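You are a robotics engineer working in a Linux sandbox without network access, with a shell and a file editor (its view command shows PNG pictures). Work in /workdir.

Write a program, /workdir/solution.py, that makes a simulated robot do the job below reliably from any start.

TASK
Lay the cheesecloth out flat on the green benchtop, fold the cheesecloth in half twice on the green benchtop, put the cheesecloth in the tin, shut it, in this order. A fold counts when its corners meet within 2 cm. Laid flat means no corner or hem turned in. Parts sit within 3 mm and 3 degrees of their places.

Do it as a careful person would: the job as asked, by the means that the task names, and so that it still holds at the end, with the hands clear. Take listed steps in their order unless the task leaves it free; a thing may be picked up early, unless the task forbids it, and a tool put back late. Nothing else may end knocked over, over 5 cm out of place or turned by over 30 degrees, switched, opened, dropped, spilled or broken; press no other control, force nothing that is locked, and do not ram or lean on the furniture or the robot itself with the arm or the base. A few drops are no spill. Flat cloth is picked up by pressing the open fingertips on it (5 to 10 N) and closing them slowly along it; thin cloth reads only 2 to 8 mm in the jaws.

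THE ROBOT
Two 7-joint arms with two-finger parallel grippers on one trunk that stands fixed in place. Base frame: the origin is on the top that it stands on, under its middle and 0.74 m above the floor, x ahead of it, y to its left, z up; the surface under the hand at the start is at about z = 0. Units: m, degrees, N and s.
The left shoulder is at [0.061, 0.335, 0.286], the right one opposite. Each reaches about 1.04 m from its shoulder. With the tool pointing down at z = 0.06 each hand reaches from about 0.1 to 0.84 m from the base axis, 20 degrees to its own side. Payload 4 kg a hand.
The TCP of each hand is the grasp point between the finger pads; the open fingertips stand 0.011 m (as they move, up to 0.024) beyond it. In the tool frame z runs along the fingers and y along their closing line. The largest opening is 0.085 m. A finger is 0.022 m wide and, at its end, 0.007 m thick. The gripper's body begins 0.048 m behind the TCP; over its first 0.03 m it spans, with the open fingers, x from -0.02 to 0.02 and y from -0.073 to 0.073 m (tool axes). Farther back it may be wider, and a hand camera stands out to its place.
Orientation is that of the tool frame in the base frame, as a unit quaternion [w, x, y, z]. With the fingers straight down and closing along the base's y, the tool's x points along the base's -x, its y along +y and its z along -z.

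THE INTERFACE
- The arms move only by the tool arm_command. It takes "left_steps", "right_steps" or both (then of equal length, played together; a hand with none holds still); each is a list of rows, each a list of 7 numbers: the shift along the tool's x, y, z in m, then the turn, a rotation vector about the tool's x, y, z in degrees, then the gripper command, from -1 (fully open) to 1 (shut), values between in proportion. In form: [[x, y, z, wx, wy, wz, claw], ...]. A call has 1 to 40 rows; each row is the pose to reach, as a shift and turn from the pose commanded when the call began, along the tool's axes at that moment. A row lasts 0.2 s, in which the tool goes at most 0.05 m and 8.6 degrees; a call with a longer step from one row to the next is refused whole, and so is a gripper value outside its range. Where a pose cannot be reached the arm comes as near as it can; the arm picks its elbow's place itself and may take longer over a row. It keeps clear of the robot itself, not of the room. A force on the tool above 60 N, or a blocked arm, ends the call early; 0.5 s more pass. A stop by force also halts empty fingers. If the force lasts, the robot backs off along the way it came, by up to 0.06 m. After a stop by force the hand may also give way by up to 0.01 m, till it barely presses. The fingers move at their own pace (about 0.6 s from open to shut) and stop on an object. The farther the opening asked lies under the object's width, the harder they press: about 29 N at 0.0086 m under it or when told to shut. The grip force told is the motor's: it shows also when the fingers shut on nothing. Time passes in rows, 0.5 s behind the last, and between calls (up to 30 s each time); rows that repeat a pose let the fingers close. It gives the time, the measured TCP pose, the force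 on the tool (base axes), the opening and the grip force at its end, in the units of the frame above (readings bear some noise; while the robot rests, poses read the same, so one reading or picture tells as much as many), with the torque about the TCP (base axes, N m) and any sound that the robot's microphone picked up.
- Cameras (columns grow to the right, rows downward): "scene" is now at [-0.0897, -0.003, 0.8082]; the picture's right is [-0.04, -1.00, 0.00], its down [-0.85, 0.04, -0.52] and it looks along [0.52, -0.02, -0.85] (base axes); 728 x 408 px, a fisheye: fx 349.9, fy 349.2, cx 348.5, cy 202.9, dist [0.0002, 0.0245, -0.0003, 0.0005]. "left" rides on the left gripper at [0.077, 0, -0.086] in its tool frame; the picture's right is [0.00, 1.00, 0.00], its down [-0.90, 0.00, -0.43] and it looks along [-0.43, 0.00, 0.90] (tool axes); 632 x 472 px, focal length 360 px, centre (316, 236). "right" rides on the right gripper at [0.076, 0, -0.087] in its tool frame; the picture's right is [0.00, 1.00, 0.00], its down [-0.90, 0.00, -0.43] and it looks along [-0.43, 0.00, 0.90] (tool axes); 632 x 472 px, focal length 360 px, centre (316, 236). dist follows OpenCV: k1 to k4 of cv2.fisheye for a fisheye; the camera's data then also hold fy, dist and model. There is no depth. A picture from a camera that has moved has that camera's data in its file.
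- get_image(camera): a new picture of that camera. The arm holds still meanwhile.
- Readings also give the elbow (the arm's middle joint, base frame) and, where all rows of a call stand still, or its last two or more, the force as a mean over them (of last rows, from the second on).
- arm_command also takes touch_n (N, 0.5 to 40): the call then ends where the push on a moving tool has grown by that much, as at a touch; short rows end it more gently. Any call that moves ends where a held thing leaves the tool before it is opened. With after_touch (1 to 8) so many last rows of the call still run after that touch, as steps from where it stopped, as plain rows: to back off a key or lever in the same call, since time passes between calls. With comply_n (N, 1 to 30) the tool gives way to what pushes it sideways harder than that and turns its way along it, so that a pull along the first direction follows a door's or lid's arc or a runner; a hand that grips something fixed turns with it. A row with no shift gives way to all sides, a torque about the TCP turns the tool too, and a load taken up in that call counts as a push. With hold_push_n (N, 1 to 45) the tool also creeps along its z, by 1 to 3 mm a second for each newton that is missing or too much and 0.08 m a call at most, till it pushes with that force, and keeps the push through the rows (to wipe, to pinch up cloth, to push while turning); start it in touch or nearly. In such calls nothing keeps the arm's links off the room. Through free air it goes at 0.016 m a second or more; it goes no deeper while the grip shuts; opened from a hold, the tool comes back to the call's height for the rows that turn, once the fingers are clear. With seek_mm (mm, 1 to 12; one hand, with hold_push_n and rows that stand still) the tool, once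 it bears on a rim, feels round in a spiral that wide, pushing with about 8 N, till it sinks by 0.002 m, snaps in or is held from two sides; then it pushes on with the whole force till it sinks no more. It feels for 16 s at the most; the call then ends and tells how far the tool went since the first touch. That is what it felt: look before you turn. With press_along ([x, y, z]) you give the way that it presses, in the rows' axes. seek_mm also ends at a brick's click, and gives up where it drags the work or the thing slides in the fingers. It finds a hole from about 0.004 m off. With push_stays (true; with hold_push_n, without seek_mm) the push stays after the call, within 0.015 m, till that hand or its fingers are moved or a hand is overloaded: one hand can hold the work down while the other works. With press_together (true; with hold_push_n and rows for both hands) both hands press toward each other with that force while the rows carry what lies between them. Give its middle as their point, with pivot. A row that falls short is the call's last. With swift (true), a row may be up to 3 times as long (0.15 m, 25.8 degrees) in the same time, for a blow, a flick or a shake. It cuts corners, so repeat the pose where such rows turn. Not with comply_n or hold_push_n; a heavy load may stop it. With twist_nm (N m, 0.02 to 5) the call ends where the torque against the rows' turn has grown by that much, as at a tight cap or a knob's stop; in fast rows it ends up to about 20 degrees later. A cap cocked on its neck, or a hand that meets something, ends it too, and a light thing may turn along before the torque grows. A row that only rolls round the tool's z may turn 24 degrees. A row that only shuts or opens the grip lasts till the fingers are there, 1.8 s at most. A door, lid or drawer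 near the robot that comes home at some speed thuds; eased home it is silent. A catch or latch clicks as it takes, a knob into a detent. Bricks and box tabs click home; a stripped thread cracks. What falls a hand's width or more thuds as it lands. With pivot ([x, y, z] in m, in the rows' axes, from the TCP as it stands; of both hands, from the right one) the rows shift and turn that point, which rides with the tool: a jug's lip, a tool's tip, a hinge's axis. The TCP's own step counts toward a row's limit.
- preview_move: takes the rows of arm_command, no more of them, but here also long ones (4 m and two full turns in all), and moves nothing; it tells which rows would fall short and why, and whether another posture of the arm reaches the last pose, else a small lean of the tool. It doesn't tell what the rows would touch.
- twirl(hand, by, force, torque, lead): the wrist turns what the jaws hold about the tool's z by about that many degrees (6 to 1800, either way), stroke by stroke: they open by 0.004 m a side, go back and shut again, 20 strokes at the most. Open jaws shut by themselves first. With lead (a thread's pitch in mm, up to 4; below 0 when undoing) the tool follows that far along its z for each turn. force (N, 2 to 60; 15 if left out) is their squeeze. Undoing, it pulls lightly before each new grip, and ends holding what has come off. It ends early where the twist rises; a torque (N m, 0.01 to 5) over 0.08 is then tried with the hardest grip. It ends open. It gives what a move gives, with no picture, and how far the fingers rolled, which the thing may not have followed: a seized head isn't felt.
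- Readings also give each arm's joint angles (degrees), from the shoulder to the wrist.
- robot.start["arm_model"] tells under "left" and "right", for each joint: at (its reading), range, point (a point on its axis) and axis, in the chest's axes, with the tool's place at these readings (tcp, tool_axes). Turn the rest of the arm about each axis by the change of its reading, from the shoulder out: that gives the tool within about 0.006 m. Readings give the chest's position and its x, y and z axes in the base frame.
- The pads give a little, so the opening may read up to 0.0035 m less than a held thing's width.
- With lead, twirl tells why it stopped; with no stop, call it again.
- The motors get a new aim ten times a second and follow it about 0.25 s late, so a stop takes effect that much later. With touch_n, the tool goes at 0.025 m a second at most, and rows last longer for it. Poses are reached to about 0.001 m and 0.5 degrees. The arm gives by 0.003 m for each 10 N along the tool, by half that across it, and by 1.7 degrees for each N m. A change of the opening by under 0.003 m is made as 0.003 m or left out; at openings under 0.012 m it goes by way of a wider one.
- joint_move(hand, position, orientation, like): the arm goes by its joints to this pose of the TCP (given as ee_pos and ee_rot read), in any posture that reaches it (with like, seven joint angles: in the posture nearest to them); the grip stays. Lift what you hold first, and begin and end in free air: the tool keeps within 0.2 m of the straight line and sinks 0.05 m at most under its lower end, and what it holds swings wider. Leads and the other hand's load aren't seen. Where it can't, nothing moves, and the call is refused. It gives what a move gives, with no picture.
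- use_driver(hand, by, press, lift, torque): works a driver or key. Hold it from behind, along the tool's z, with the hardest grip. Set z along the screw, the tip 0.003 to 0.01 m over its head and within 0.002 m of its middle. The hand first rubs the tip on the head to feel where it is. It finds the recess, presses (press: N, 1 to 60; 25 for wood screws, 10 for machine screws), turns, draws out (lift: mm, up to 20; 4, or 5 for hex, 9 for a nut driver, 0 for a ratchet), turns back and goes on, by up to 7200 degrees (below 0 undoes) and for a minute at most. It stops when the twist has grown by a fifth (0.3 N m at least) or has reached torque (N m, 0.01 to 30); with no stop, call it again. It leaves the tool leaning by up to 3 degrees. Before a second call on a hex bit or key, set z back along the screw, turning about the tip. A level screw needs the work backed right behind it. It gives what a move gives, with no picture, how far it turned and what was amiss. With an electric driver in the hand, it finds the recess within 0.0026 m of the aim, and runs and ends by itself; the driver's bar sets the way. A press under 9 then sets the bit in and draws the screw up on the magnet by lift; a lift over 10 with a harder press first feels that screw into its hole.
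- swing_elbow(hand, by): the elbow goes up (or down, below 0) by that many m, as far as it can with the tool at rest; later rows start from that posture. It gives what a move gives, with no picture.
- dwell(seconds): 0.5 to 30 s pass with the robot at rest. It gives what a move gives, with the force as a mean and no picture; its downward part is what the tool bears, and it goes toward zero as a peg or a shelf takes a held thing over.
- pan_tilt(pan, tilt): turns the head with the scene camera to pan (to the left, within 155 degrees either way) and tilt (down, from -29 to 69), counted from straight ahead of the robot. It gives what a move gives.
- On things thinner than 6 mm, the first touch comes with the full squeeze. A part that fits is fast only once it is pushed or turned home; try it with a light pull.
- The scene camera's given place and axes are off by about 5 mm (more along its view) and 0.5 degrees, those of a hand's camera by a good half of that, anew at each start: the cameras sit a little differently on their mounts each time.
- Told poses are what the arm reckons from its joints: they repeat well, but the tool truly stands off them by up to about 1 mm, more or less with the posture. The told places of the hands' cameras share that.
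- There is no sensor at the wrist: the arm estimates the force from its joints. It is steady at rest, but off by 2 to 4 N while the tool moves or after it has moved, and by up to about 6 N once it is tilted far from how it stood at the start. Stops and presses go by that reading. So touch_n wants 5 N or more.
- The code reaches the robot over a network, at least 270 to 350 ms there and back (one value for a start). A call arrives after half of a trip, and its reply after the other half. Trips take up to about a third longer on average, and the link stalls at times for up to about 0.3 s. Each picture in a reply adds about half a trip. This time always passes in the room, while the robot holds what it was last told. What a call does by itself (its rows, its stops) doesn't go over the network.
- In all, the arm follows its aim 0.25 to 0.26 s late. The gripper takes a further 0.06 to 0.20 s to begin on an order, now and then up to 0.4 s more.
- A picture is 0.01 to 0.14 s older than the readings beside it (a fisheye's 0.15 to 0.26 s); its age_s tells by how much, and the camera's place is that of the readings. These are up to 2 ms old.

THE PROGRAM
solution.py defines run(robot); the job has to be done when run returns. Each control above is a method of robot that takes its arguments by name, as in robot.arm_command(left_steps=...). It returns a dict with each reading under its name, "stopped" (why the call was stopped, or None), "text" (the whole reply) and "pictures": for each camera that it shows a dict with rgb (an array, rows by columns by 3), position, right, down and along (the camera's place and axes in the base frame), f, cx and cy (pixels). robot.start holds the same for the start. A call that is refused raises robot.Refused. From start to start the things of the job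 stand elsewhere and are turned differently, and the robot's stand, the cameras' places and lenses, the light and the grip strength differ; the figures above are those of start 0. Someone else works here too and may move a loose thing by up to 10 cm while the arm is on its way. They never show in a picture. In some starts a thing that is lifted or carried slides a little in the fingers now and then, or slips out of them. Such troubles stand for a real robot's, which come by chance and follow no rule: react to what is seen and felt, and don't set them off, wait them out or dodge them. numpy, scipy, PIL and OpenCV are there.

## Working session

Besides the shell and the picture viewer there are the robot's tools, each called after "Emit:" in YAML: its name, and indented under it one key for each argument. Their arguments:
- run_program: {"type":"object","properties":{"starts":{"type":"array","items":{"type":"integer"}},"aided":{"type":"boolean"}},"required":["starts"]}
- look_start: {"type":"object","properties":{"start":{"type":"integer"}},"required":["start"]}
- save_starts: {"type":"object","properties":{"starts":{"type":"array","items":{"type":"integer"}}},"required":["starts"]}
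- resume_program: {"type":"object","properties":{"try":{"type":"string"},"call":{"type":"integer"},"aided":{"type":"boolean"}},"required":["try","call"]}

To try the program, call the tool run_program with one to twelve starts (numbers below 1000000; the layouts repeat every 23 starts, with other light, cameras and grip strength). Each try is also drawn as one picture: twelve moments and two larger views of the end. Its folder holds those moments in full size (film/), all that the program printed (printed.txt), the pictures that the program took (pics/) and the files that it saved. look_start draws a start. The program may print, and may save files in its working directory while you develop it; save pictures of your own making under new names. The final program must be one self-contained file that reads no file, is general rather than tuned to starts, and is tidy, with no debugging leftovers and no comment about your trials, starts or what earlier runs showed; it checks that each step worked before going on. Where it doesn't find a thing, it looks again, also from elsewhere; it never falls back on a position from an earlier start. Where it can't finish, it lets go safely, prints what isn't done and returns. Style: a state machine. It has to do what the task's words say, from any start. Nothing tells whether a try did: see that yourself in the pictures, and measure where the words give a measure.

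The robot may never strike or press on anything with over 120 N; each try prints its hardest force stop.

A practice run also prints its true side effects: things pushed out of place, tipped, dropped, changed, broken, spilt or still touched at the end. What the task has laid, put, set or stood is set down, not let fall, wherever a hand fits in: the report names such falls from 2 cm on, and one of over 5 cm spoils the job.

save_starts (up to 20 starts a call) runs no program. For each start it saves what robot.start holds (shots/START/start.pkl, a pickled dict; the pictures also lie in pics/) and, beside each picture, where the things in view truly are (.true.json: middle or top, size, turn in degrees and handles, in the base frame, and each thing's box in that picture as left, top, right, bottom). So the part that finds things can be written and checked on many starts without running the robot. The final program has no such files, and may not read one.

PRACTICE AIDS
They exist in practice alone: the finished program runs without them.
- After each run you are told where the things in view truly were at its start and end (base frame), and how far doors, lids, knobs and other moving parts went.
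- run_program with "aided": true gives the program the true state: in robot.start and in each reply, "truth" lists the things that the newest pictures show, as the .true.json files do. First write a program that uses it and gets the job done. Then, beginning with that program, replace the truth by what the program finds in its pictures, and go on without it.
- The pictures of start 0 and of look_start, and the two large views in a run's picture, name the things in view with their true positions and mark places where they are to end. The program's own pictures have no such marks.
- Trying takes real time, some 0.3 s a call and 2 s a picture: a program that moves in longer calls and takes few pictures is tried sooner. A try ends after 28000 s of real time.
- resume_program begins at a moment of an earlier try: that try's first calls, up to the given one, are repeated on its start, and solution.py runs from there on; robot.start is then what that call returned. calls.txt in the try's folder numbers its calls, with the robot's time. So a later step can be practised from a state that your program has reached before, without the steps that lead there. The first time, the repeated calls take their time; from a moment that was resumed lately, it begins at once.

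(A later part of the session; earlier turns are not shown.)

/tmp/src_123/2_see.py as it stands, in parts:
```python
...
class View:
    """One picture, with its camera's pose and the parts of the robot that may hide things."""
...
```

```bash
cd /workdir; grep -n -B6 -A8 "force\|found no way" runs/124_start444/log.txt | grep -v "TRUE\|SHAPE" | cut -c1-250 | head -70; cat dev/sheet.py
```

```text
46-    #36 t=97.5 rows=5 {'hold_push_n': 14}  ('l', [0.278, -0.101, 0.028], [-2.0, -2.0, 14.0], 0.0035, [84, 42, 12]) ('r', [0.432, -0.134, 0.027], [-1.0, -5.0, 16.0], 0.0029, [10, 48, -7])
47-    #37 t=98.6 rows=1   ('l', [0.278, -0.096, 0.041], [-0.0, 2.0, -1.0], 0.0032, [81, 39, 8]) ('r', [0.431, -0.132, 0.04], [-0.0, 2.0, 0.0], 0.0029, [10, 46, -7])
48-  OPENING 3.2 2.9
49-    #38 t=100.2 rows=4   ('l', [0.279, -0.097, 0.122], [1.0, 1.0, -1.0], 0.0032, [72, 29, -4]) ('r', [0.431, -0.132, 0.123], [1.0, 1.0, 0.0], 0.0029, [10, 38, -6])
50-    #39 t=103.3 rows=11 {'touch_n': 8}  ('l', [0.239, -0.089, 0.122], [2.0, 1.0, -0.0], 0.0032, [78, 28, -4]) ('r', [0.471, -0.14, 0.122], [-1.0, 1.0, 0.0], 0.0029, [9, 42, -5])
51-    #40 t=107.4 rows=16   ('l', [0.083, 0.078, 0.392], [0.0, 2.0, 0.0], 0.0029, [64, -20, -12]) ('r', [0.083, -0.148, 0.392], [0.0, 1.0, -0.0], 0.0029, [35, -18, -31])
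52:    #41 t=109.5 rows=19 {'touch_n': 6} stopped in row 6 (left hand): the force on the tool changed by as much ('l', [0.083, 0.088, 0.393], [0.0, 1.0, 0.0], 0.0029, [64, -19, -12]) ('r', [0.084, -0.16, 0.392], [-1.0, 2.0, 0.0], 0.0029, [34, -17, -3
53-    #42 t=115.7 rows=27   ('l', [0.484, 0.08, 0.03], [-0.0, 2.0, 1.0], 0.0029, [33, 45, 4]) ('r', [0.483, -0.164, 0.03], [-0.0, 1.0, 3.0], 0.0029, [15, 42, -10])
54-  HELD {"own_corners": [[0.464, 0.105, 0.024], [0.154, 0.155, 0.006], [0.156, -0.196, 0.001], [0.483, -0.168, 0.012]], "lies_open": 0.85, "top_z": 0.032}
55-    #43 t=118.6 rows=7   ('l', [0.504, 0.081, 0.064], [0.0, 1.0, 1.0], 0.0294, [32, 43, 4]) ('r', [0.503, -0.164, 0.064], [-0.0, 1.0, -0.0], 0.0294, [14, 40, -11])
56-  RELEASED {"own_corners": [[0.468, 0.042, 0.011], [0.154, 0.155, 0.001], [0.156, -0.196, 0.001], [0.499, -0.169, 0.012]], "lies_open": 0.89, "top_z": 0.028}
57-    #44 t=120.7 rows=6   ('l', [0.457, 0.08, 0.031], [1.0, 0.0, 1.0], 0.0, [35, 42, 4]) ('r', [0.454, -0.164, 0.03], [-0.0, 1.0, 1.0], 0.0, [16, 40, -10])
58-    #45 t=122.3 rows=4 {'hold_push_n': 8}  ('l', [0.457, 0.08, 0.026], [-1.0, 1.0, 6.0], 0.0, [35, 43, 4]) ('r', [0.456, -0.164, 0.026], [-2.0, 1.0, 9.0], 0.0, [17, 40, -9])
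59-    #46 t=125.1 rows=9 {'hold_push_n': 8}  ('l', [0.49, 0.08, 0.02], [-3.0, 1.0, 6.0], 0.0688, [32, 46, 3]) ('r', [0.489, -0.164, 0.019], [-1.0, -0.0, 11.0], 0.0691, [15, 44, -10])
60-    #47 t=126.2 rows=1   ('l', [0.49, 0.08, 0.056], [0.0, 1.0, 1.0], 0.0678, [33, 42, 3]) ('r', [0.488, -0.164, 0.054], [-0.0, 2.0, 0.0], 0.0685, [14, 39, -10])
--
72-    #54 t=146.1 rows=4 {'hold_push_n': 14}  ('l', [0.164, 0.133, 0.025], [-0.0, 2.0, 13.0], 0.0381, [80, 32, 13]) ('r', [0.167, -0.178, 0.026], [-2.0, 2.0, 13.0], 0.0384, [76, 35, 7])
73-    #55 t=147.9 rows=5 {'hold_push_n': 14}  ('l', [0.182, 0.132, 0.026], [-5.0, 0.0, 14.0], 0.0029, [77, 33, 14]) ('r', [0.184, -0.178, 0.027], [-4.0, 2.0, 15.0], 0.0026, [73, 35, 8])
74-    #56 t=149.0 rows=1   ('l', [0.183, 0.132, 0.042], [1.0, 0.0, -0.0], 0.0029, [79, 29, 16]) ('r', [0.185, -0.178, 0.042], [-0.0, 1.0, -1.0], 0.0026, [73, 32, 7])
75-  OPENING 2.9 2.6
76-    #57 t=150.7 rows=4   ('l', [0.182, 0.133, 0.123], [1.0, -1.0, -0.0], 0.0029, [84, 14, 21]) ('r', [0.186, -0.178, 0.123], [0.0, 2.0, -1.0], 0.0026, [71, 17, 5])
77-    #58 t=153.6 rows=10   ('l', [0.083, 0.116, 0.392], [1.0, 1.0, -1.0], 0.0029, [95, -14, 8]) ('r', [0.085, -0.192, 0.392], [0.0, 1.0, -0.0], 0.0026, [76, -13, -2])
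78:    #59 t=155.5 rows=8 {'touch_n': 6} stopped in row 5 (right hand): the force on the tool changed by as muc ('l', [0.084, 0.126, 0.393], [1.0, -2.0, 1.0], 0.0029, [94, -14, 8]) ('r', [0.085, -0.201, 0.393], [-1.0, 3.0, -0.0], 0.0026, [76, -14, -2
79-    #60 t=161.8 rows=27   ('l', [0.484, 0.129, 0.028], [1.0, -3.0, 2.0], 0.0029, [41, 45, 24]) ('r', [0.485, -0.206, 0.031], [-0.0, 5.0, 3.0], 0.0026, [33, 42, 24])
80-  HELD {"own_corners": [[0.162, 0.143, 0.001], [0.483, 0.144, 0.003], [0.484, -0.215, 0.001], [0.16, -0.203, 0.001]], "lies_open": 0.91, "top_z": 0.022}
81-    #61 t=165.4 rows=7   ('l', [0.503, 0.129, 0.064], [1.0, -0.0, 0.0], 0.0294, [41, 43, 26]) ('r', [0.504, -0.207, 0.063], [2.0, 1.0, 0.0], 0.0304, [33, 40, 26])
82-  RELEASED {"own_corners": [[0.162, 0.143, 0.001], [0.497, 0.142, 0.015], [0.499, -0.21, 0.018], [0.16, -0.203, 0.001]], "lies_open": 0.95, "top_z": 0.018}
83-    #62 t=167.5 rows=6   ('l', [0.457, 0.129, 0.03], [-0.0, 1.0, 0.0], 0.0, [43, 42, 24]) ('r', [0.457, -0.207, 0.031], [0.0, 2.0, 1.0], 0.0, [34, 40, 23])
84-    #63 t=169.2 rows=4 {'hold_push_n': 8}  ('l', [0.458, 0.129, 0.026], [-2.0, 2.0, 9.0], 0.0, [43, 42, 23]) ('r', [0.458, -0.206, 0.026], [-1.0, 1.0, 9.0], 0.0, [33, 40, 22])
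85-    #64 t=172.1 rows=9 {'hold_push_n': 8}  ('l', [0.491, 0.128, 0.019], [-2.0, 2.0, 10.0], 0.0701, [40, 46, 23]) ('r', [0.491, -0.205, 0.019], [-1.0, 2.0, 8.0], 0.0691, [31, 43, 22])
86-    #65 t=173.1 rows=1   ('l', [0.49, 0.129, 0.054], [0.0, 2.0, -0.0], 0.0688, [42, 42, 26]) ('r', [0.491, -0.206, 0.056], [1.0, 2.0, -2.0], 0.0678, [33, 39, 24])
--
168-    #112 t=311.4 rows=2 {'touch_n': 14}  ('l', [0.451, 0.141, 0.029], [0.0, 1.0, 1.0], 0.0365, [32, 39, 16]) ('r', [0.506, -0.007, 0.03], [2.0, 2.0, 2.0], 0.0368, [37, 49, 10])
169-    #113 t=313.1 rows=4 {'hold_push_n': 14}  ('l', [0.452, 0.141, 0.025], [-2.0, 5.0, 13.0], 0.0378, [32, 39, 16]) ('r', [0.507, -0.007, 0.025], [-2.0, -0.0, 12.0], 0.0378, [37, 49, 10])
170-    #114 t=315.0 rows=5 {'hold_push_n': 14}  ('l', [0.441, 0.128, 0.027], [3.0, 4.0, 15.0], 0.0032, [34, 39, 15]) ('r', [0.491, -0.002, 0.027], [2.0, -0.0, 12.0], 0.007, [38, 48, 10])
171-    #115 t=316.3 rows=1   ('l', [0.437, 0.127, 0.04], [-0.0, 0.0, -1.0], 0.0029, [36, 37, 17]) ('r', [0.487, -0.004, 0.039], [0.0, 1.0, -0.0], 0.0035, [39, 47, 10])
172-  OPENING 2.9 3.5
173-    #116 t=317.9 rows=4   ('l', [0.437, 0.128, 0.124], [1.0, 0.0, -1.0], 0.0029, [42, 27, 26]) ('r', [0.487, -0.003, 0.124], [0.0, 2.0, 0.0], 0.0035, [40, 39, 13])
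174:    #117 t=320.3 rows=11 {'touch_n': 8} stopped in row 7 (right hand): the force on the tool changed by as muc ('l', [0.431, 0.144, 0.125], [2.0, -2.0, -1.0], 0.0029, [40, 26, 26]) ('r', [0.492, -0.017, 0.124], [-1.0, 4.0, -0.0], 0.0035, [39, 39,
175-    #118 t=322.0 rows=2   ('r', [0.493, -0.018, 0.124], [0.0, 1.0, -0.0], 0.0403, [39, 39, 13])
176-    #119 t=323.1 rows=1   ('r', [0.493, -0.018, 0.154], [1.0, 2.0, 0.0], 0.0403, [39, 36, 14])
177-    #120 t=327.0 rows=14   ('r', [0.403, -0.491, 0.243], [-0.0, 2.0, -1.0], 0.0848, [-21, 14, 5])
178-    #121 t=335.9 rows=40   ('l', [0.39, 0.025, 0.143], [-0.0, 1.0, 0.0], 0.0029, [50, 29, 11])
179-    #122 t=338.1 rows=7   ('l', [0.46, 0.11, 0.032], [-1.0, 0.0, -0.0], 0.0029, [34, 42, 8])
180-  HELD {"own_corners": [[0.467, 0.116, 0.033], [0.271, -0.065, 0.001], [0.238, -0.131, 0.001], [0.304, 0.017, 0.006]], "lies_open": 0.34, "top_z": 0.037}
181-    #123 t=340.8 rows=7   ('l', [0.481, 0.109, 0.065], [1.0, 0.0, 0.0], 0.0294, [34, 39, 9])
182-  RELEASED {"own_corners": [[0.464, 0.137, 0.018], [0.271, -0.065, 0.001], [0.238, -0.131, 0.001], [0.304, 0.017, 0.006]], "lies_open": 0.35, "top_z": 0.037}
--
193-    #129 t=356.5 rows=4 {'hold_push_n': 5}  ('l', [0.462, 0.121, 0.024], [-0.0, 2.0, 3.0], 0.0378, [30, 41, 6]) ('r', [0.265, -0.121, 0.026], [0.0, 2.0, 6.0], 0.0371, [38, 33, -9])
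194-    #130 t=358.4 rows=5 {'hold_push_n': 5}  ('l', [0.471, 0.105, 0.026], [-1.0, 3.0, 6.0], 0.0102, [32, 42, 6]) ('r', [0.265, -0.121, 0.028], [1.0, 3.0, 6.0], 0.0026, [38, 32, -10])
195-    #131 t=359.5 rows=1   ('l', [0.471, 0.104, 0.045], [2.0, 1.0, -1.0], 0.0029, [32, 40, 7]) ('r', [0.264, -0.122, 0.046], [1.0, 2.0, -1.0], 0.0026, [35, 29, -13])
196-  OPENING 2.9 2.6
197-    #132 t=361.1 rows=4   ('l', [0.47, 0.104, 0.124], [0.0, 1.0, -1.0], 0.0029, [34, 32, 10]) ('r', [0.265, -0.122, 0.124], [0.0, 2.0, -0.0], 0.0026, [26, 17, -22])
198-    #133 t=365.5 rows=16   ('l', [0.083, 0.108, 0.392], [1.0, 0.0, -1.0], 0.0029, [66, -13, -13]) ('r', [0.085, -0.184, 0.392], [-0.0, 2.0, -1.0], 0.0026, [34, -14, -32])
199:    #134 t=368.4 rows=10 {'touch_n': 6} stopped in row 10 (right hand): the force on the tool changed by as mu ('l', [0.085, 0.135, 0.392], [0.0, -5.0, -1.0], 0.0032, [65, -13, -12]) ('r', [0.086, -0.212, 0.393], [-1.0, 6.0, -2.0], 0.0026, [34, -
200-    #135 t=374.9 rows=28   ('l', [0.483, 0.136, 0.03], [-0.0, -3.0, -0.0], 0.0029, [29, 42, 6]) ('r', [0.482, -0.215, 0.028], [-1.0, 5.0, 2.0], 0.0026, [12, 41, -4])
201-  HELD {"own_corners": [[0.482, 0.142, 0.024], [0.423, -0.163, 0.03], [0.317, -0.309, 0.001], [0.216, 0.023, 0.001]], "lies_open": 0.67, "top_z": 0.03}
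202-    #136 t=378.4 rows=7   ('l', [0.503, 0.138, 0.062], [1.0, -1.0, 0.0], 0.0301, [28, 41, 7]) ('r', [0.502, -0.217, 0.063], [1.0, 1.0, 0.0], 0.0304, [12, 38, -4])
203-  RELEASED {"own_corners": [[0.491, 0.118, 0.005], [0.42, -0.167, 0.03], [0.318, -0.309, 0.001], [0.217, 0.023, 0.001]], "lies_open": 0.71, "top_z": 0.03}
204-STATE inspect t=378.4 real=744
205-    #137 t=383.2 rows=16   ('l', [0.282, -0.041, 0.498], [-0.0, -0.0, -1.0], 0.0851, [58, 16, -16]) ('r', [0.405, -0.49, 0.245], [1.0, 0.0, 0.0], 0.0851, [-7, 14, 22])
206-    #138 get_image {'camera': 'left'}
--
214-    #142 t=395.0 rows=4 {'hold_push_n': 14}  ('l', [0.494, 0.1, 0.024], [-4.0, 3.0, 15.0], 0.0371, [24, 45, -4]) ('r', [0.234, 0.014, 0.024], [-4.0, 0.0, 16.0], 0.0378, [64, 38, 0])
215-    #143 t=397.4 rows=5 {'hold_push_n': 14}  ('l', [0.502, 0.082, 0.026], [-1.0, 3.0, 14.0], 0.009, [25, 45, -4]) ('r', [0.242, -0.001, 0.026], [-2.0, 3.0, 12.0], 0.0026, [62, 37, 0])
216-    #144 t=398.6 rows=1   ('l', [0.5, 0.084, 0.039], [-1.0, 1.0, -1.0], 0.008, [25, 44, -4]) ('r', [0.241, -0.004, 0.039], [1.0, 2.0, -1.0], 0.0026, [62, 35, 0])
217-  OPENING 8.0 2.6
218-    #145 t=401.2 rows=4   ('l', [0.5, 0.083, 0.123], [-0.0, 1.0, 0.0], 0.008, [25, 36, -5]) ('r', [0.241, -0.004, 0.124], [0.0, 1.0, -0.0], 0.0026, [61, 25, -2])
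219-    #146 t=405.4 rows=17   ('l', [0.084, 0.093, 0.394], [0.0, 0.0, 1.0], 0.0077, [52, -11, -24]) ('r', [0.083, -0.169, 0.393], [0.0, 2.0, -1.0], 0.0026, [63, -14, -12])
220:    #147 t=408.3 rows=14 {'touch_n': 6} stopped in row 10 (left hand): the force on the tool changed by as muc ('l', [0.084, 0.122, 0.393], [-0.0, 0.0, -1.0], 0.0077, [51, -13, -23]) ('r', [0.085, -0.197, 0.392], [-1.0, 2.0, -1.0], 0.0026, [65, -
import cv2,glob,numpy as np,sys
fs=sorted(glob.glob('/workdir/runs/%s/v*.png'%sys.argv[1])); W=int(sys.argv[2]); N=int(sys.argv[3]); a,b=(int(x) for x in sys.argv[4:6]) if len(sys.argv)>4 else (0,99)
ims=[]
for f in fs[a:b]:
    im=cv2.resize(cv2.imread(f),(W,W),interpolation=cv2.INTER_AREA); cv2.putText(im,f.split('/')[-1][1:3],(4,18),0,0.6,(255,255,255),2); ims.append(im)
ims+=[ims[0]*0]*(-len(ims)%N)
cv2.imwrite(sys.argv[6] if len(sys.argv)>6 else '/tmp/m.png',np.vstack([np.hstack(ims[k:k+N]) for k in range(0,len(ims),N)]))
```

```bash
cd /workdir; grep -n "found no way" -B16 -A6 runs/124_start444/log.txt | grep -v "TRUE\|SHAPE" | cut -c1-330; python3 dev/sheet.py 124_start437 330 5 0 20 /tmp/m1.png; python3 dev/sheet.py 124_start442 330 5 0 15 /tmp/m2.png
```

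```text
416-    #274 t=771.2 rows=7   ('l', [0.502, 0.085, 0.064], [-1.0, -0.0, 0.0], 0.0304, [31, 43, 3]) ('r', [0.503, -0.162, 0.064], [2.0, 0.0, -0.0], 0.0304, [14, 40, -10])
417-  RELEASED {"own_corners": [[0.191, -0.235, 0.008], [0.512, -0.158, 0.001], [0.532, 0.098, 0.011], [0.215, 0.101, 0.02]], "lies_open": 0.89, "top_z": 0.033}
418-    #275 t=774.2 rows=6   ('l', [0.454, 0.084, 0.031], [-1.0, -0.0, 0.0], 0.0, [34, 42, 2]) ('r', [0.457, -0.163, 0.032], [0.0, 1.0, 1.0], 0.0, [18, 39, -8])
419-    #276 t=775.9 rows=4 {'hold_push_n': 8}  ('l', [0.456, 0.084, 0.026], [-3.0, 2.0, 8.0], 0.0, [34, 42, 2]) ('r', [0.457, -0.162, 0.026], [0.0, 0.0, 6.0], 0.0, [18, 40, -7])
420-    #277 t=778.6 rows=9 {'hold_push_n': 8}  ('l', [0.489, 0.084, 0.019], [-3.0, -0.0, 7.0], 0.0691, [31, 46, 2]) ('r', [0.491, -0.162, 0.019], [-1.0, -1.0, 8.0], 0.0685, [16, 44, -8])
421-    #278 t=779.6 rows=1   ('l', [0.488, 0.084, 0.055], [-1.0, -0.0, 1.0], 0.0685, [32, 42, 3]) ('r', [0.49, -0.163, 0.056], [1.0, 2.0, -0.0], 0.0678, [15, 39, -10])
422-STATE inspect t=779.6 real=1527
423-    #279 t=783.8 rows=16   ('l', [0.281, -0.041, 0.499], [-1.0, -0.0, -0.0], 0.0851, [56, 16, -18]) ('r', [0.402, -0.491, 0.244], [0.0, 2.0, -0.0], 0.0848, [-13, 13, 16])
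424-    #280 get_image {'camera': 'left'}
427-STATE spread t=783.8 real=1531
428-  PINCH [('left', [0.522, 0.056], 264, -186, [8.0, 2.0], 0.0, False), ('right', [0.224, 0.078], -75, -165, [-8.0, 1.0], 0.0, False)]
429-    #281 t=788.8 rows=18  stopped in row 16 (right hand): the force on the tool passed its limit ('l', [0.414, 0.076, 0.254], [-1.0, 2.0, 1.0], 0.0371, [20, 26, -18]) ('r', [0.365, -0.017, 0.154], [4.0, 1.0, -1.0], 0.0371, [40, 28, -4])
430-    #282 joint_move {'hand': 'left', 'position': [0.527, 0.075, 0.154], 'orientation': [0.023, 0.996, -0.051, -0.071], 'like': [25.39, 42.462, 0.0, 73.463, 0.0, 70.727, -19.502]}
431-    #283 joint_move {'hand': 'right', 'position': [0.216, 0.096, 0.154], 'orientation': [0.017, 0.989, 0.128, 0.073], 'like': [75.663, 28.42, 0.0, 100.428, 0.0, 50.406, -60.967]}
432:    REFUSED joint_move left it found no way there; nothing moved
433-    #284 joint_move {'hand': 'right', 'position': [0.216, 0.096, 0.154], 'orientation': [0.017, 0.989, 0.128, 0.073], 'like': [75.663, 28.42, 0.0, 100.428, 0.0, 50.406, -60.967]}
434:PRINT          the left arm found no way to its pose
435-    #285 t=796.8 rows=2   ('r', [0.275, 0.056, 0.148], [1.0, 2.0, 1.0], 0.0672, [56, 28, -2])
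436-    #286 t=797.9 rows=1   ('r', [0.275, 0.055, 0.152], [2.0, 2.0, -2.0], 0.0672, [56, 28, -2])
437-STATE inspect t=797.9 real=1542
438-    #287 t=802.9 rows=16   ('l', [0.283, -0.042, 0.498], [0.0, 1.0, -1.0], 0.0851, [55, 16, -19]) ('r', [0.406, -0.488, 0.246], [1.0, 2.0, 0.0], 0.0851, [-11, 13, 18])
439-    #288 get_image {'camera': 'left'}
442-STATE spread t=802.9 real=1547
443-  PINCH [('left', [0.513, 0.044], 260, -190, [16.0, -3.0], 0.0, True), ('right', [0.225, 0.078], -72, -162, [-16.0, -2.0], 0.0, False)]
444-    #289 t=807.7 rows=18  stopped in row 15 (right hand): the force on the tool passed its limit ('l', [0.413, 0.04, 0.269], [-10.0, 8.0, -3.0], 0.0368, [27, 31, -18]) ('r', [0.384, -0.046, 0.167], [5.0, 1.0, -3.0], 0.0371, [36, 22, -3])
445-    #290 joint_move {'hand': 'left', 'position': [0.519, 0.043, 0.153], 'orientation': [-0.012, 0.986, -0.087, -0.139], 'like': [29.084, 50.526, 0.0, 58.728, 0.0, 85.928, -19.048]}
446:    REFUSED joint_move right it found no way there; nothing moved
447-    #291 joint_move {'hand': 'left', 'position': [0.519, 0.043, 0.153], 'orientation': [-0.012, 0.986, -0.087, -0.139], 'like': [29.084, 50.526, 0.0, 58.728, 0.0, 85.928, -19.048]}
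448-    #292 joint_move {'hand': 'right', 'position': [0.212, 0.095, 0.153], 'orientation': [0.004, 0.978, 0.153, 0.142], 'like': [80.868, 26.572, 0.0, 106.114, 0.0, 44.866, -63.042]}
449-    #293 t=817.4 rows=2   ('l', [0.518, 0.043, 0.089], [0.0, 1.0, 2.0], 0.0368, [28, 55, -2]) ('r', [0.213, 0.095, 0.088], [-0.0, 2.0, 1.0], 0.0371, [88, 34, 10])
450-    #294 t=820.7 rows=2 {'touch_n': 14}  ('l', [0.52, 0.043, 0.028], [-1.0, 1.0, 2.0], 0.0368, [28, 59, -2]) ('r', [0.213, 0.094, 0.029], [1.0, 2.0, -0.0], 0.0371, [90, 41, 13])
451-    #295 t=822.4 rows=4 {'hold_push_n': 5}  ('l', [0.519, 0.043, 0.027], [0.0, 2.0, 6.0], 0.0368, [28, 59, -2]) ('r', [0.213, 0.096, 0.026], [-1.0, 1.0, 5.0], 0.0378, [89, 41, 12])
452-    #296 t=824.4 rows=5 {'hold_push_n': 5}  ('l', [0.52, 0.042, 0.029], [-0.0, -0.0, 5.0], 0.007, [28, 59, -2]) ('r', [0.218, 0.079, 0.027], [-1.0, 3.0, 3.0], 0.0019, [89, 40, 13])
```

View /tmp/m1.png

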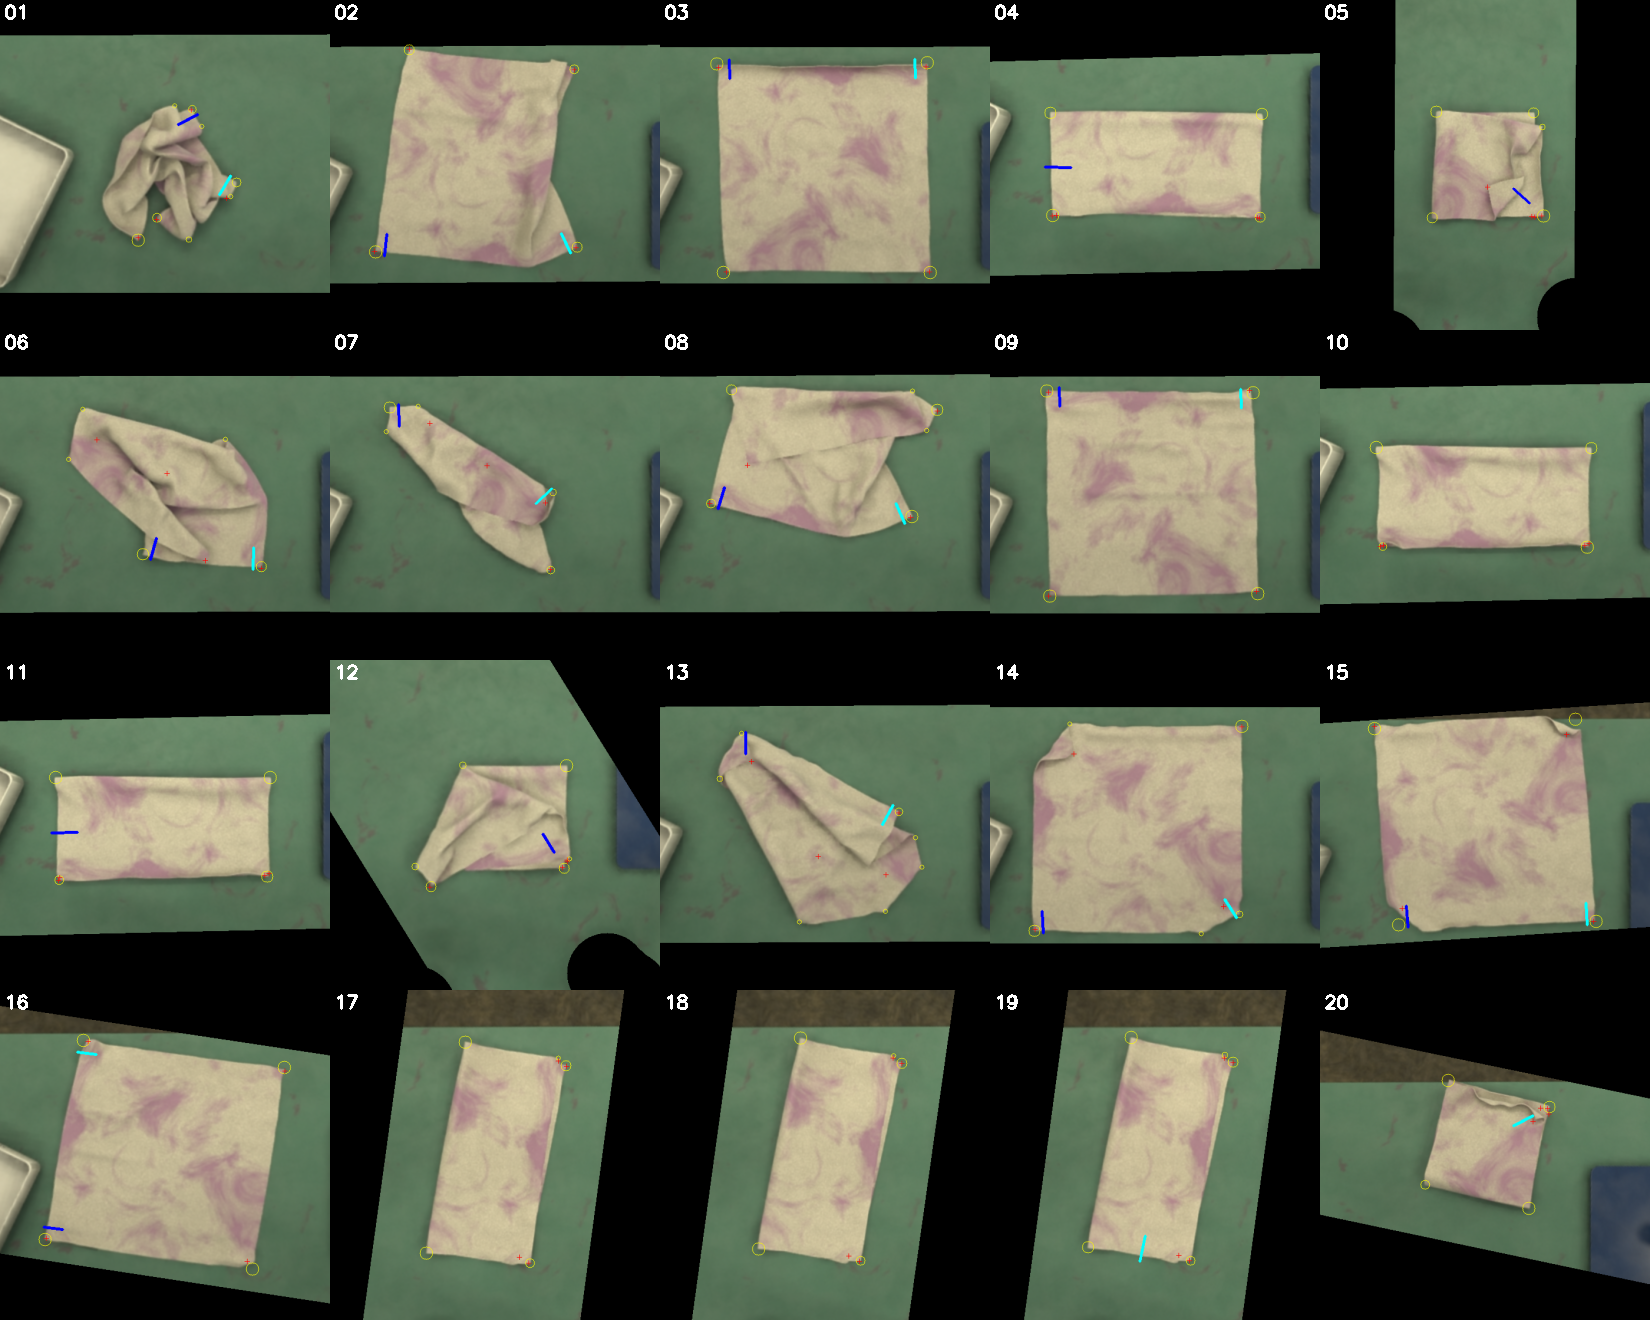

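View /tmp/m2.png

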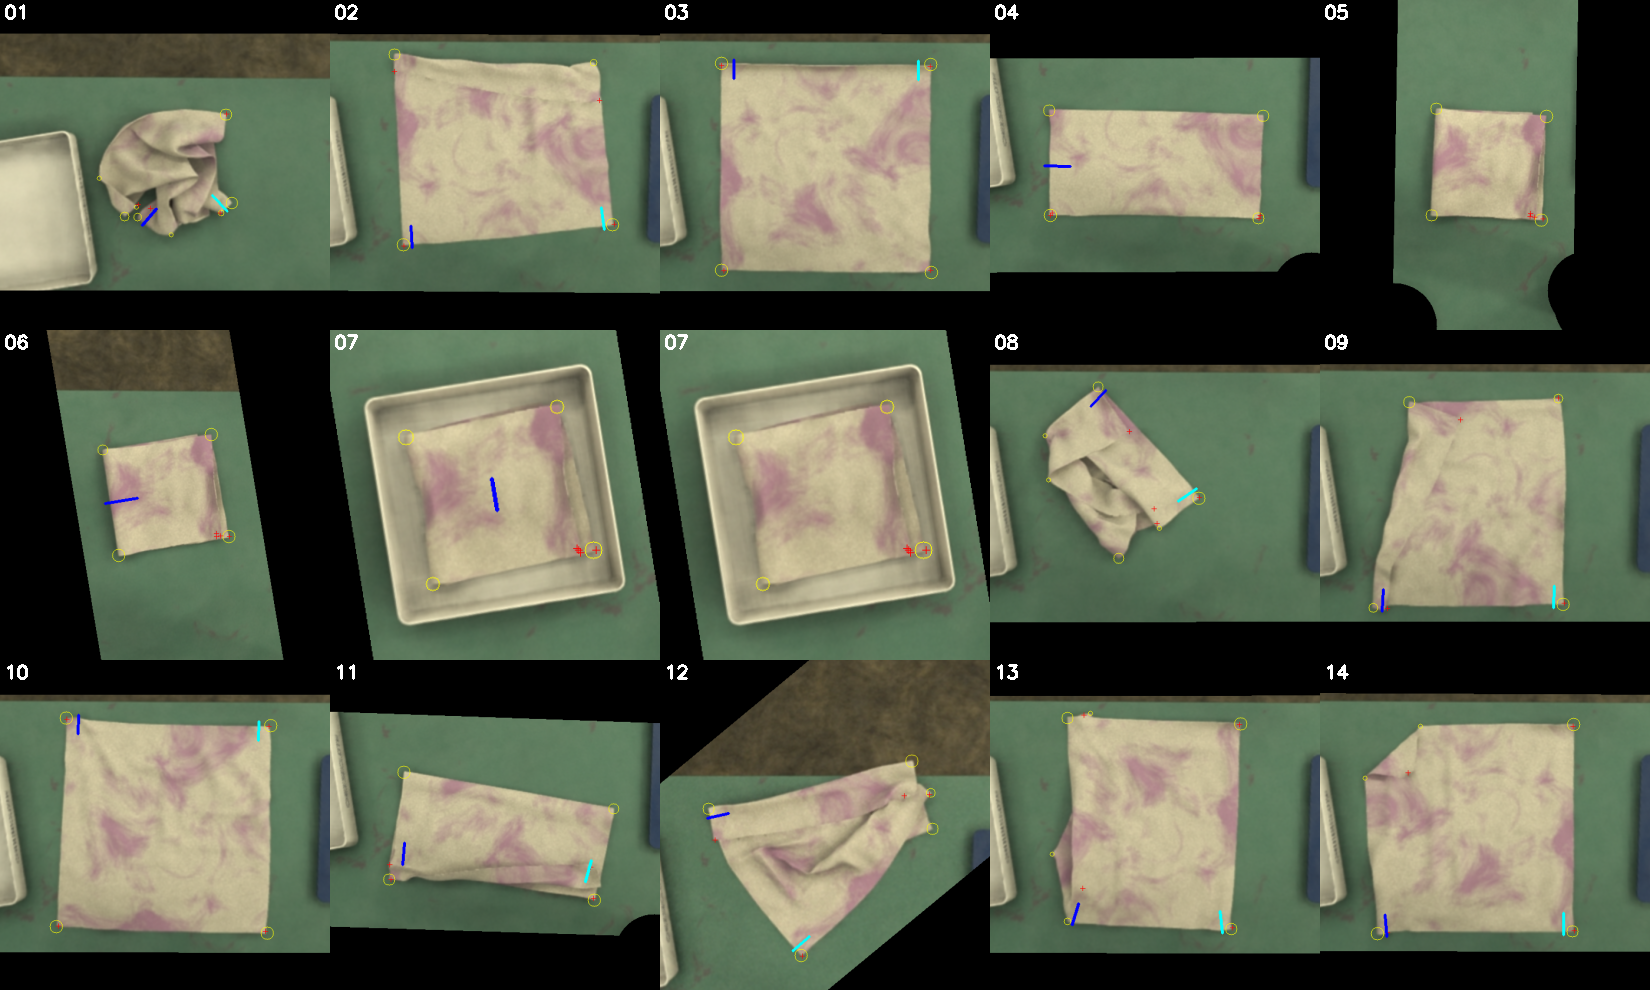

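```bash
cd /workdir; grep -n "def top_corner" -B2 -A48 src/2_see.py; grep -n "def shaped" -A22 src/2_see.py; grep -n "def flaws" -A22 src/2_see.py; ls dev/tk.py dev/pk.py dev/why*.py; cat dev/why3.py | cut -c1-300; grep -h "GAP" runs/124_start451/log.txt runs/124_start444/log.txt runs/124_start447/log.txt
```

```text
381-        return strong[labels] | (valid & ~self.mask)
382-
383:    def top_corner(self, outward):
384-        """The silhouette's tip in that direction, and the top layer's: from there a wedge runs inward over no edge."""
385-        stamp = Grid((0.0, 0.0), 0.1, self.grid.step)
386-        wedge = stamp.fill([left * leftward(outward) - back * outward
387-                            for back, left in ((0.002, 0.0), (0.04, 0.02), (0.095, 0.02), (0.095, -0.02), (0.04, -0.02))])
388-        crossed = cv2.filter2D(np.float32(self.edges()), -1, np.float32(wedge), borderType=cv2.BORDER_CONSTANT)
389-        clear = self.grid.points[self.mask & (crossed * self.grid.step ** 2 < 3e-6)]
390-        tip = self.tip_toward(outward)
391-        if len(clear) == 0:
392-            return tip, self.centre
393-        return tip, clear[(np.linalg.norm(clear - tip, axis=1) - 2 * clear @ outward).argmin()]
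394-
395-
396-def find_cloth(view, grid, bench, boxes, z=0.002):
397-    """The largest pale thing on the benchtop that is none of the boxes."""
398-    seen = view.from_above(grid, z)
399-    cell = 0.001 / grid.step
400-    free = morph(grid.fill(bench), cv2.MORPH_DILATE, 4 * cell) | (seen.light > 0.4)
401-    free &= depth_inside(bench, grid.points) > -0.12
402-    for box in boxes:
403-        free &= ~grid.fill(view.cover(box, 0.005))
404-    core = morph(seen.pale & free, cv2.MORPH_OPEN, 2)
405-    near_core = morph(core, cv2.MORPH_CLOSE, 10 * cell) | morph(core, cv2.MORPH_DILATE, 2 * cell)
406-    contour = largest_contour(near_core & seen.warm & free & (grid.fill(bench) | seen.pale))
407-    if contour is None or cv2.contourArea(contour) * grid.step ** 2 < 0.003:
408-        return None
409-    return Cloth(grid, seen, contour)
410-
411-
412-def find_cloth_in_tin(view, grid, tin, z):
413-    """The cloth on the tin's floor, which it is redder or yellower than."""
414-    seen = view.from_above(grid, z)
415-    cell = 0.001 / grid.step
416-    floor = grid.fill(tin.outline(-0.008)) & seen.valid
417-    warmth = cv2.GaussianBlur(seen.not_blue - 1.2 * seen.not_red, (0, 0), 2)
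418-    low, high = np.percentile(warmth[floor], (10, 75)) if floor.any() else (0.0, 0.0)
419-    contour = largest_contour(morph(floor & (warmth > (low + high) / 2), cv2.MORPH_OPEN, 3 * cell))
420-    if high - low < 0.035 or contour is None or cv2.contourArea(contour) * grid.step ** 2 < 0.003:
421-        return None
422-    return Cloth(grid, seen, contour)
423-
424-
425-@dataclass
426-class Corner:
427-    """A corner of folded cloth as a camera sees it on a level: the silhouette's tip and the top layer's."""
428-    tip: np.ndarray
429-    top: np.ndarray
430-    level: float
431-    hand: str
341:    def shaped(self, long_side, short_side):
342-        """The corners if the silhouette is a rectangle, but for turned corners, with sides in these ranges."""
343-        if not self.whole or self.area < 0.9 * long_side[0] * short_side[0]:
344-            return None
345-        try:
346-            corners = self.corners()
347-        except np.linalg.LinAlgError:
348-            return None
349-        lengths = np.array([length(b - a) for a, b in sides(corners)])
350-        lengths = lengths if lengths[::2].sum() > lengths[1::2].sum() else np.roll(lengths, 1)
351-        sized = all(low < side < high for side, (low, high) in zip(lengths, (long_side, short_side) * 2))
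352-        skew = abs(length(corners[0] - corners[2]) - length(corners[1] - corners[3]))
353-        return corners if sized and skew < 0.03 and self.blunting(corners).max() < 0.045 else None
354-
355-    def flaws(self, corners):
356-        """Where the outline falls short of the rectangle: points on the rectangle, with the outward heading."""
357-        found = [(corner, heading(unit(corner - corners[k - 1]) + unit(corner - corners[(k + 1) % 4])))
358-                 for k, corner in enumerate(corners) if self.blunting(corners)[k] > 0.0095]
359-        for a, b in sides(corners):
360-            hem = np.linspace(a + 0.04 * unit(b - a), b - 0.04 * unit(b - a), 30)
361-            missing = self.blunting(hem)
362-            if missing.max() > 0.011:
363-                found.append((hem[missing.argmax()], heading(b - a) - 90))
355:    def flaws(self, corners):
356-        """Where the outline falls short of the rectangle: points on the rectangle, with the outward heading."""
357-        found = [(corner, heading(unit(corner - corners[k - 1]) + unit(corner - corners[(k + 1) % 4])))
358-                 for k, corner in enumerate(corners) if self.blunting(corners)[k] > 0.0095]
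359-        for a, b in sides(corners):
360-            hem = np.linspace(a + 0.04 * unit(b - a), b - 0.04 * unit(b - a), 30)
361-            missing = self.blunting(hem)
362-            if missing.max() > 0.011:
363-                found.append((hem[missing.argmax()], heading(b - a) - 90))
364-        return found
365-
366-    def creases(self, margin):
367-        """Where the cloth shades itself, more than the margin inside its outline."""
368-        light = cv2.GaussianBlur(np.ascontiguousarray(self.seen.light), (0, 0), 1.2)
369-        shade = cv2.morphologyEx(light, cv2.MORPH_BLACKHAT, disc(10))
370-        return self.grid.points[(shade > 0.13) & morph(self.mask, cv2.MORPH_ERODE, margin / self.grid.step)]
371-
372-    def edges(self):
373-        """Where a close picture shows the edge of a layer: lines that stand out from the grain."""
374-        seen, cell = self.seen, 0.001 / self.grid.step
375-        light = cv2.GaussianBlur(seen.light + 0.5 * seen.not_red - 0.3 * seen.not_blue, (0, 0), 0.5 * cell)
376-        valid = morph(seen.valid, cv2.MORPH_ERODE, 2 * cell)
377-        slope = np.hypot(*np.gradient(light)) * valid
dev/pk.py
dev/tk.py
dev/why.py
dev/why2.py
dev/why3.py
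import sys; A=sys.argv[1:]; __name__='x'; exec(open('/workdir/dev/why.py').read())
for a in A:
    run,ks=a.split(':')
    for k in map(int,ks.split(',')):
        c,e,place,t=load('104_start'+run,k); t0=time.time(); g=best_hem_grip(c,place,e,lambda a,b:0.0,lambda t:False); q=c.shaped(FLAT,FLAT)
        if g is None: print(run,k,None); continue
        T=np.array(t['own_corners'])[:,:2]; p=g[0]; ap=p['left'].anchor-p['right'].anchor; over=(c.centre-p['left'].anchor)@leftward(-ap)>0
        print(run,k,'%.2f'%t['lies_open'],'over' if over else 'unturned','swing %d'%(heading(ap)-place.yaw-90),[(np.round(x.anchor,2).tolist(),int(1000*np.linalg.norm(T-x.anchor,axis=1).min()),'T' if x.grip is TOP_LAYER else '') for x in p.values()],q is not None and np.round(1000*c.blunting(q)).tol
  GAP 71 D8 K8/8
  GAP 75 D0 K3/3
  GAP 88 D7 K14/13
  GAP 91 h10 (9)
  GAP 115 tinD36 K16/16
  GAP 177 D34 K31/28
  GAP 181 D25 K24/24
  GAP 199 D0 K17/17
  GAP 203 D0 K23/21
  GAP 216 D24 K28/25
  GAP 81 D0 K7/4
  GAP 85 D0 K5/4
  GAP 98 D22 K20/16
  GAP 223 D1 K21/20
  GAP 226 D1 K23/15
  GAP 130 D16 K13/11
  GAP 133 D0 K14/14
  GAP 144 D1 K4/3
  GAP 148 D0 K14/14
  GAP 162 D16 K22/17
  GAP 165 h22 (17)
  GAP 172 D16 K20/17
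  GAP 175 h20 (16)
  GAP 182 D16 K20/17
  GAP 185 h21 (16)
  GAP 271 D0 K11/10
  GAP 275 D7 K26/20
  GAP 289 D8 K25/12
  GAP 292 h25 (23)
  GAP 299 D3 K23/13
  GAP 302 h22 (20)
  GAP 310 D4 K22/14
  GAP 313 h21 (18)
```

```bash
cd /workdir; cat > dev/cv.py <<'E'
import sys,pickle,glob,numpy as np,cv2
src=''.join(open('/workdir/src/%s.py'%n).read() for n in ('1_base','2_see','3_plan','4_job')); exec(src)
def load(f):
    d=pickle.load(open(f,'rb')); v=View({**d['lens'],'rgb':d['rgb']},d['bench'],np.zeros((0,4)),True) if False else None
    return d
ims=[]
for a in sys.argv[1:]:
    run,n=a.split(':'); d=pickle.load(open(glob.glob('/workdir/runs/%s/k%03d.pkl'%(run,int(n)))[0],'rb')); L=d['lens']; im=np.ascontiguousarray(d['rgb'][...,::-1])
    def px(p):
        q=(np.array(p)-d['position'])@d['axes'].T if abs(d['axes'][2]@np.array(L['along']))>0.99 else (np.array(p)-d['position'])@d['axes']
        return np.array([L['cx']+L['f']*q[0]/q[2],L['cy']+L['f']*q[1]/q[2]])
    F=d['found']; c=px([*F['tip'],F['level']]); x0,y0=int(c[0])-130,int(c[1])-130; S=2
    im=cv2.warpAffine(im,np.float32([[S,0,-S*x0],[0,S,-S*y0]]),(520,520),flags=cv2.INTER_CUBIC); P=lambda p:tuple(map(int,(px(p)-(x0,y0))*S))
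    for t in d['truth']['own_corners']: cv2.drawMarker(im,P(t),(0,0,255),cv2.MARKER_CROSS,8,1)
    cv2.circle(im,P([*F['tip'],F['level']]),5,(255,0,0),1); cv2.circle(im,P([*F['top'],F['level']]),7,(0,160,0),1); cv2.putText(im,a[-7:],(4,18),0,0.6,(0,0,0),2); ims.append(im)
ims+=[ims[0]*0]*(-len(ims)%3); cv2.imwrite('/tmp/m.png',np.vstack([np.hstack(ims[k:k+3]) for k in range(0,len(ims),3)]))
E
python3 dev/cv.py 124_start451:115 124_start444:98 124_start447:162 124_start451:88 124_start447:182 124_start447:310; grep -h "GAP" runs/124_start450/log.txt runs/124_start458/log.txt runs/124_start440/log.txt | tr '\n' ' '
```

```text
  GAP 92 D2 K4/4   GAP 95 D0 K4/4   GAP 109 D16 K21/15   GAP 112 h4 (20)   GAP 137 tinD21 K26/23   GAP 284 D1 K5/5   GAP 287 D15 K16/16   GAP 298 D1 K5/5   GAP 301 D17 K19/19   GAP 312 D0 K5/5   GAP 315 D17 K19/19   GAP 176 D0 K3/2   GAP 180 D0 K2/1   GAP 248 D3 K14/3   GAP 252 D0 K3/2   GAP 265 D8 K17/12   GAP 268 h7 (15)   GAP 294 tinD14 K20/20   GAP 297 h1 (8)   GAP 189 D13 K20/16   GAP 193 D14 K9/9   GAP 212 D9 K14/11   GAP 216 D2 K9/9   GAP 229 D18 K20/19   GAP 309 D0 K14/13   GAP 313 D12 K18/11   GAP 325 D0 K14/13   GAP 328 D7 K8/7   GAP 342 D37 K60/60 
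```

View /tmp/m.png

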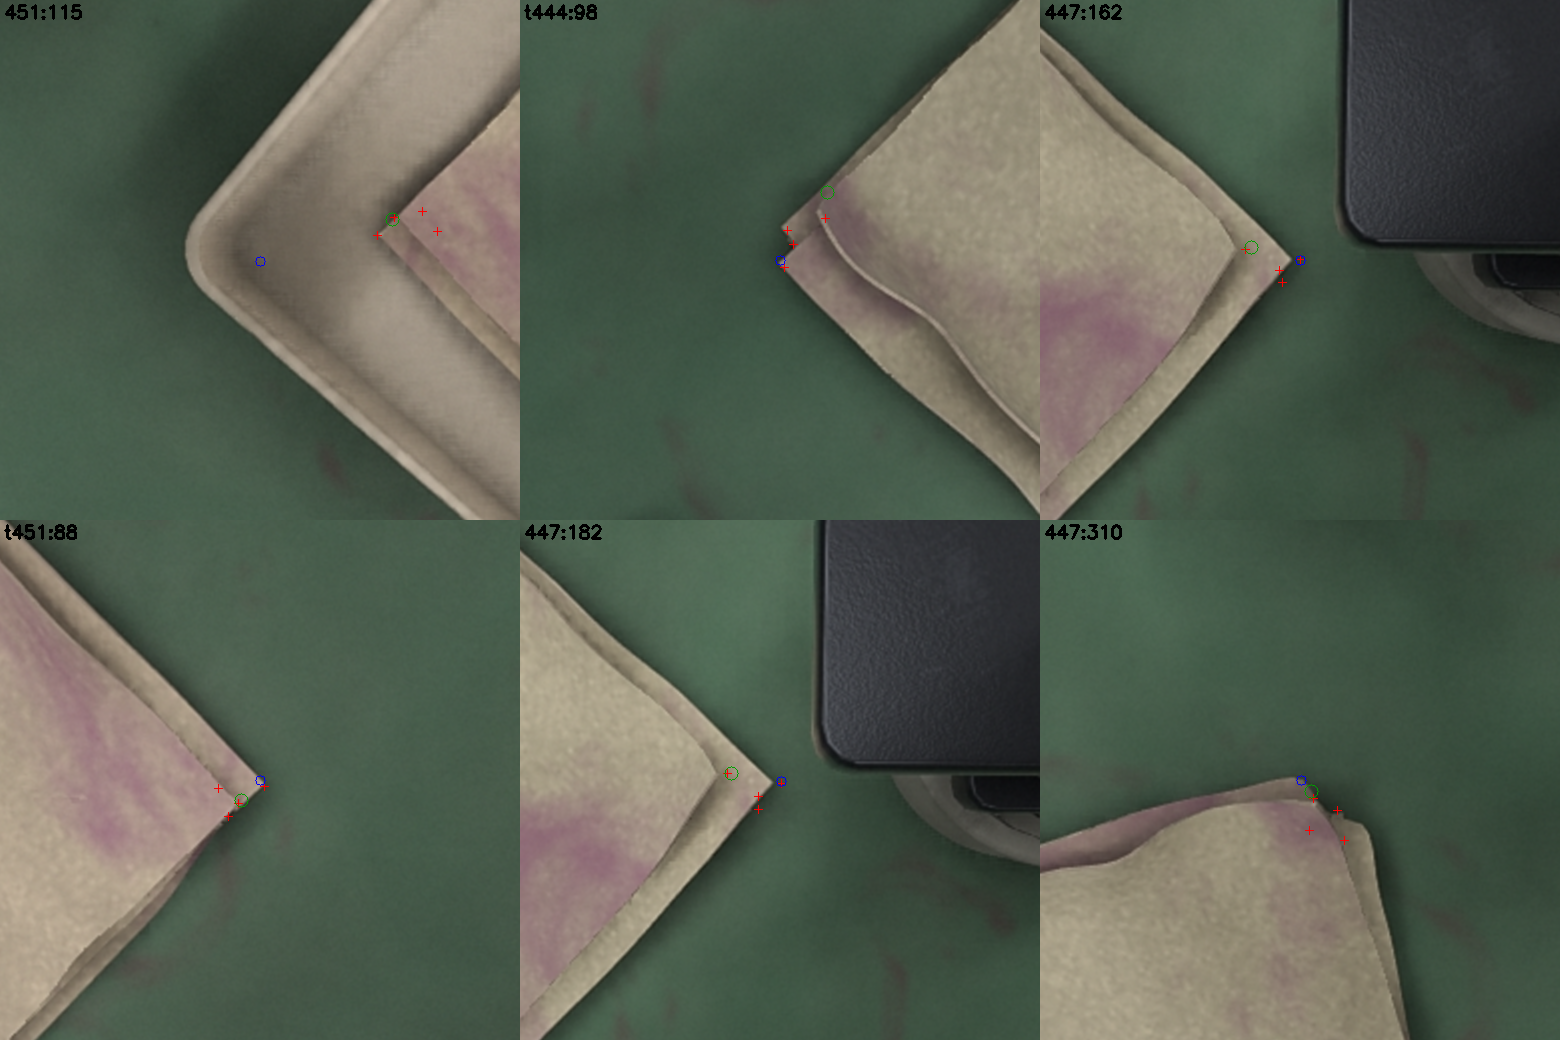

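```bash
cd /workdir; cat dev/tk.py | cut -c1-320; grep -n "class Seen" -A32 src/2_see.py; grep -n "class View" -A22 src/2_see.py
```

```text
import glob,re,json,sys,numpy as np,collections
rows=[]
for run in sys.argv[1].split(','):
  for d in sorted(glob.glob('/workdir/runs/%s_start*'%run), key=lambda s:int(s.split('start')[-1])):
    try: L=open(d+'/log.txt').read().split('\n')
    except: continue
    place=None; st=None; prev=None; out=[]; pin=None
    for i,l in enumerate(L):
        if 'PLACE' in l and 'run_up' in l:
            m=re.search(r'centre=array\(\[(.*?)\]\), yaw=(.*?), run_up=([\d.]+)',l); place=(np.array([float(x) for x in m.group(1).split(',')]),float(m.group(2)),float(m.group(3)))
        if l.startswith('STATE') and l.split()[1]!='inspect': st=l.split()[1]
        if l.startswith('PRINT'): st='x'
        if l.startswith('  PINCH'): pin=eval(l[8:])
        if l.startswith('  SHAPE') and 'sides' in l:
            area=float(l.split()[2]); sd=eval(re.search(r'sides (\[.*?\])',l).group(1)); bl=eval(re.search(r'blunt (\[.*?\])',l).group(1)); c=np.array(eval(re.search(r'corners (\[\[.*\]\])',l).group(1)))
            nxt=next((x.split()[1] for x in L[i:] if x.startswith('STATE') and x.split()[1] not in('inspect','check_flat')),'-')
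            if place and st=='spread' and area>0.108 and len(pin)==2:
                u=np.array([np.cos(np.radians(place[1])),np.sin(np.radians(place[1]))]); o=np.argsort(c@u)
                lg=[sd[k] for k in range(4) if abs((c[(k+1)%4]-c[k])@u)>0.25]
                inw=np.mean([np.cos(np.radians(p[2]-place[1])) for p in pin])
                rows.append((d.split('/')[-1],place[2],prev,inw,[int(1000*bl[k]) for k in o],[int(1000*x) for x in lg],nxt))
            prev=area
for r in rows: print('%-14s run_up %.2f prev %.3f inw %5.2f near %3d %3d far %3d %3d len %s -> %s'%(r[0],r[1],r[2],r[3],*r[4],r[5],r[6]))
51:class View:
52-    """One picture, with its camera's pose and the parts of the robot that may hide things."""
53-
54-    def __init__(self, picture, bench_colour, robot_balls, on_hand):
55-        self.lens, self.robot_balls = picture, robot_balls
56-        self.told_position = np.array(picture["position"], float)
57-        self.told_axes = np.array([picture[name] for name in ("right", "down", "along")], float).T
58-        self.correct(np.zeros(6))
59-        red, green, blue = np.moveaxis(np.log(cv2.GaussianBlur(np.float32(picture["rgb"]), (0, 0), 0.7) + 3), -1, 0)
60-        values = np.stack([green - red, green - blue, red], axis=-1)
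61-        valid = np.ones(red.shape, bool)
62-        if on_hand:
63-            valid[int(FINGER_ROW * len(valid)):] = False
64-        self.bench_colour = self.find_bench_colour(values[valid][::5], bench_colour)
65-        self.colours = Colours(np.float32(values - self.bench_colour), valid)
66-
67-    @staticmethod
68-    def find_bench_colour(samples, known):
69-        if known is None:
70-            lit = samples[samples[:, 2] > math.log(35)]
71-            greenness = lit[:, 0] + lit[:, 1]
72-            known = np.median(lit[greenness >= np.percentile(greenness, 90)], axis=0)
73-        alike = np.abs(samples[:, :2] - known[:2]).max(axis=1) < 0.07
```

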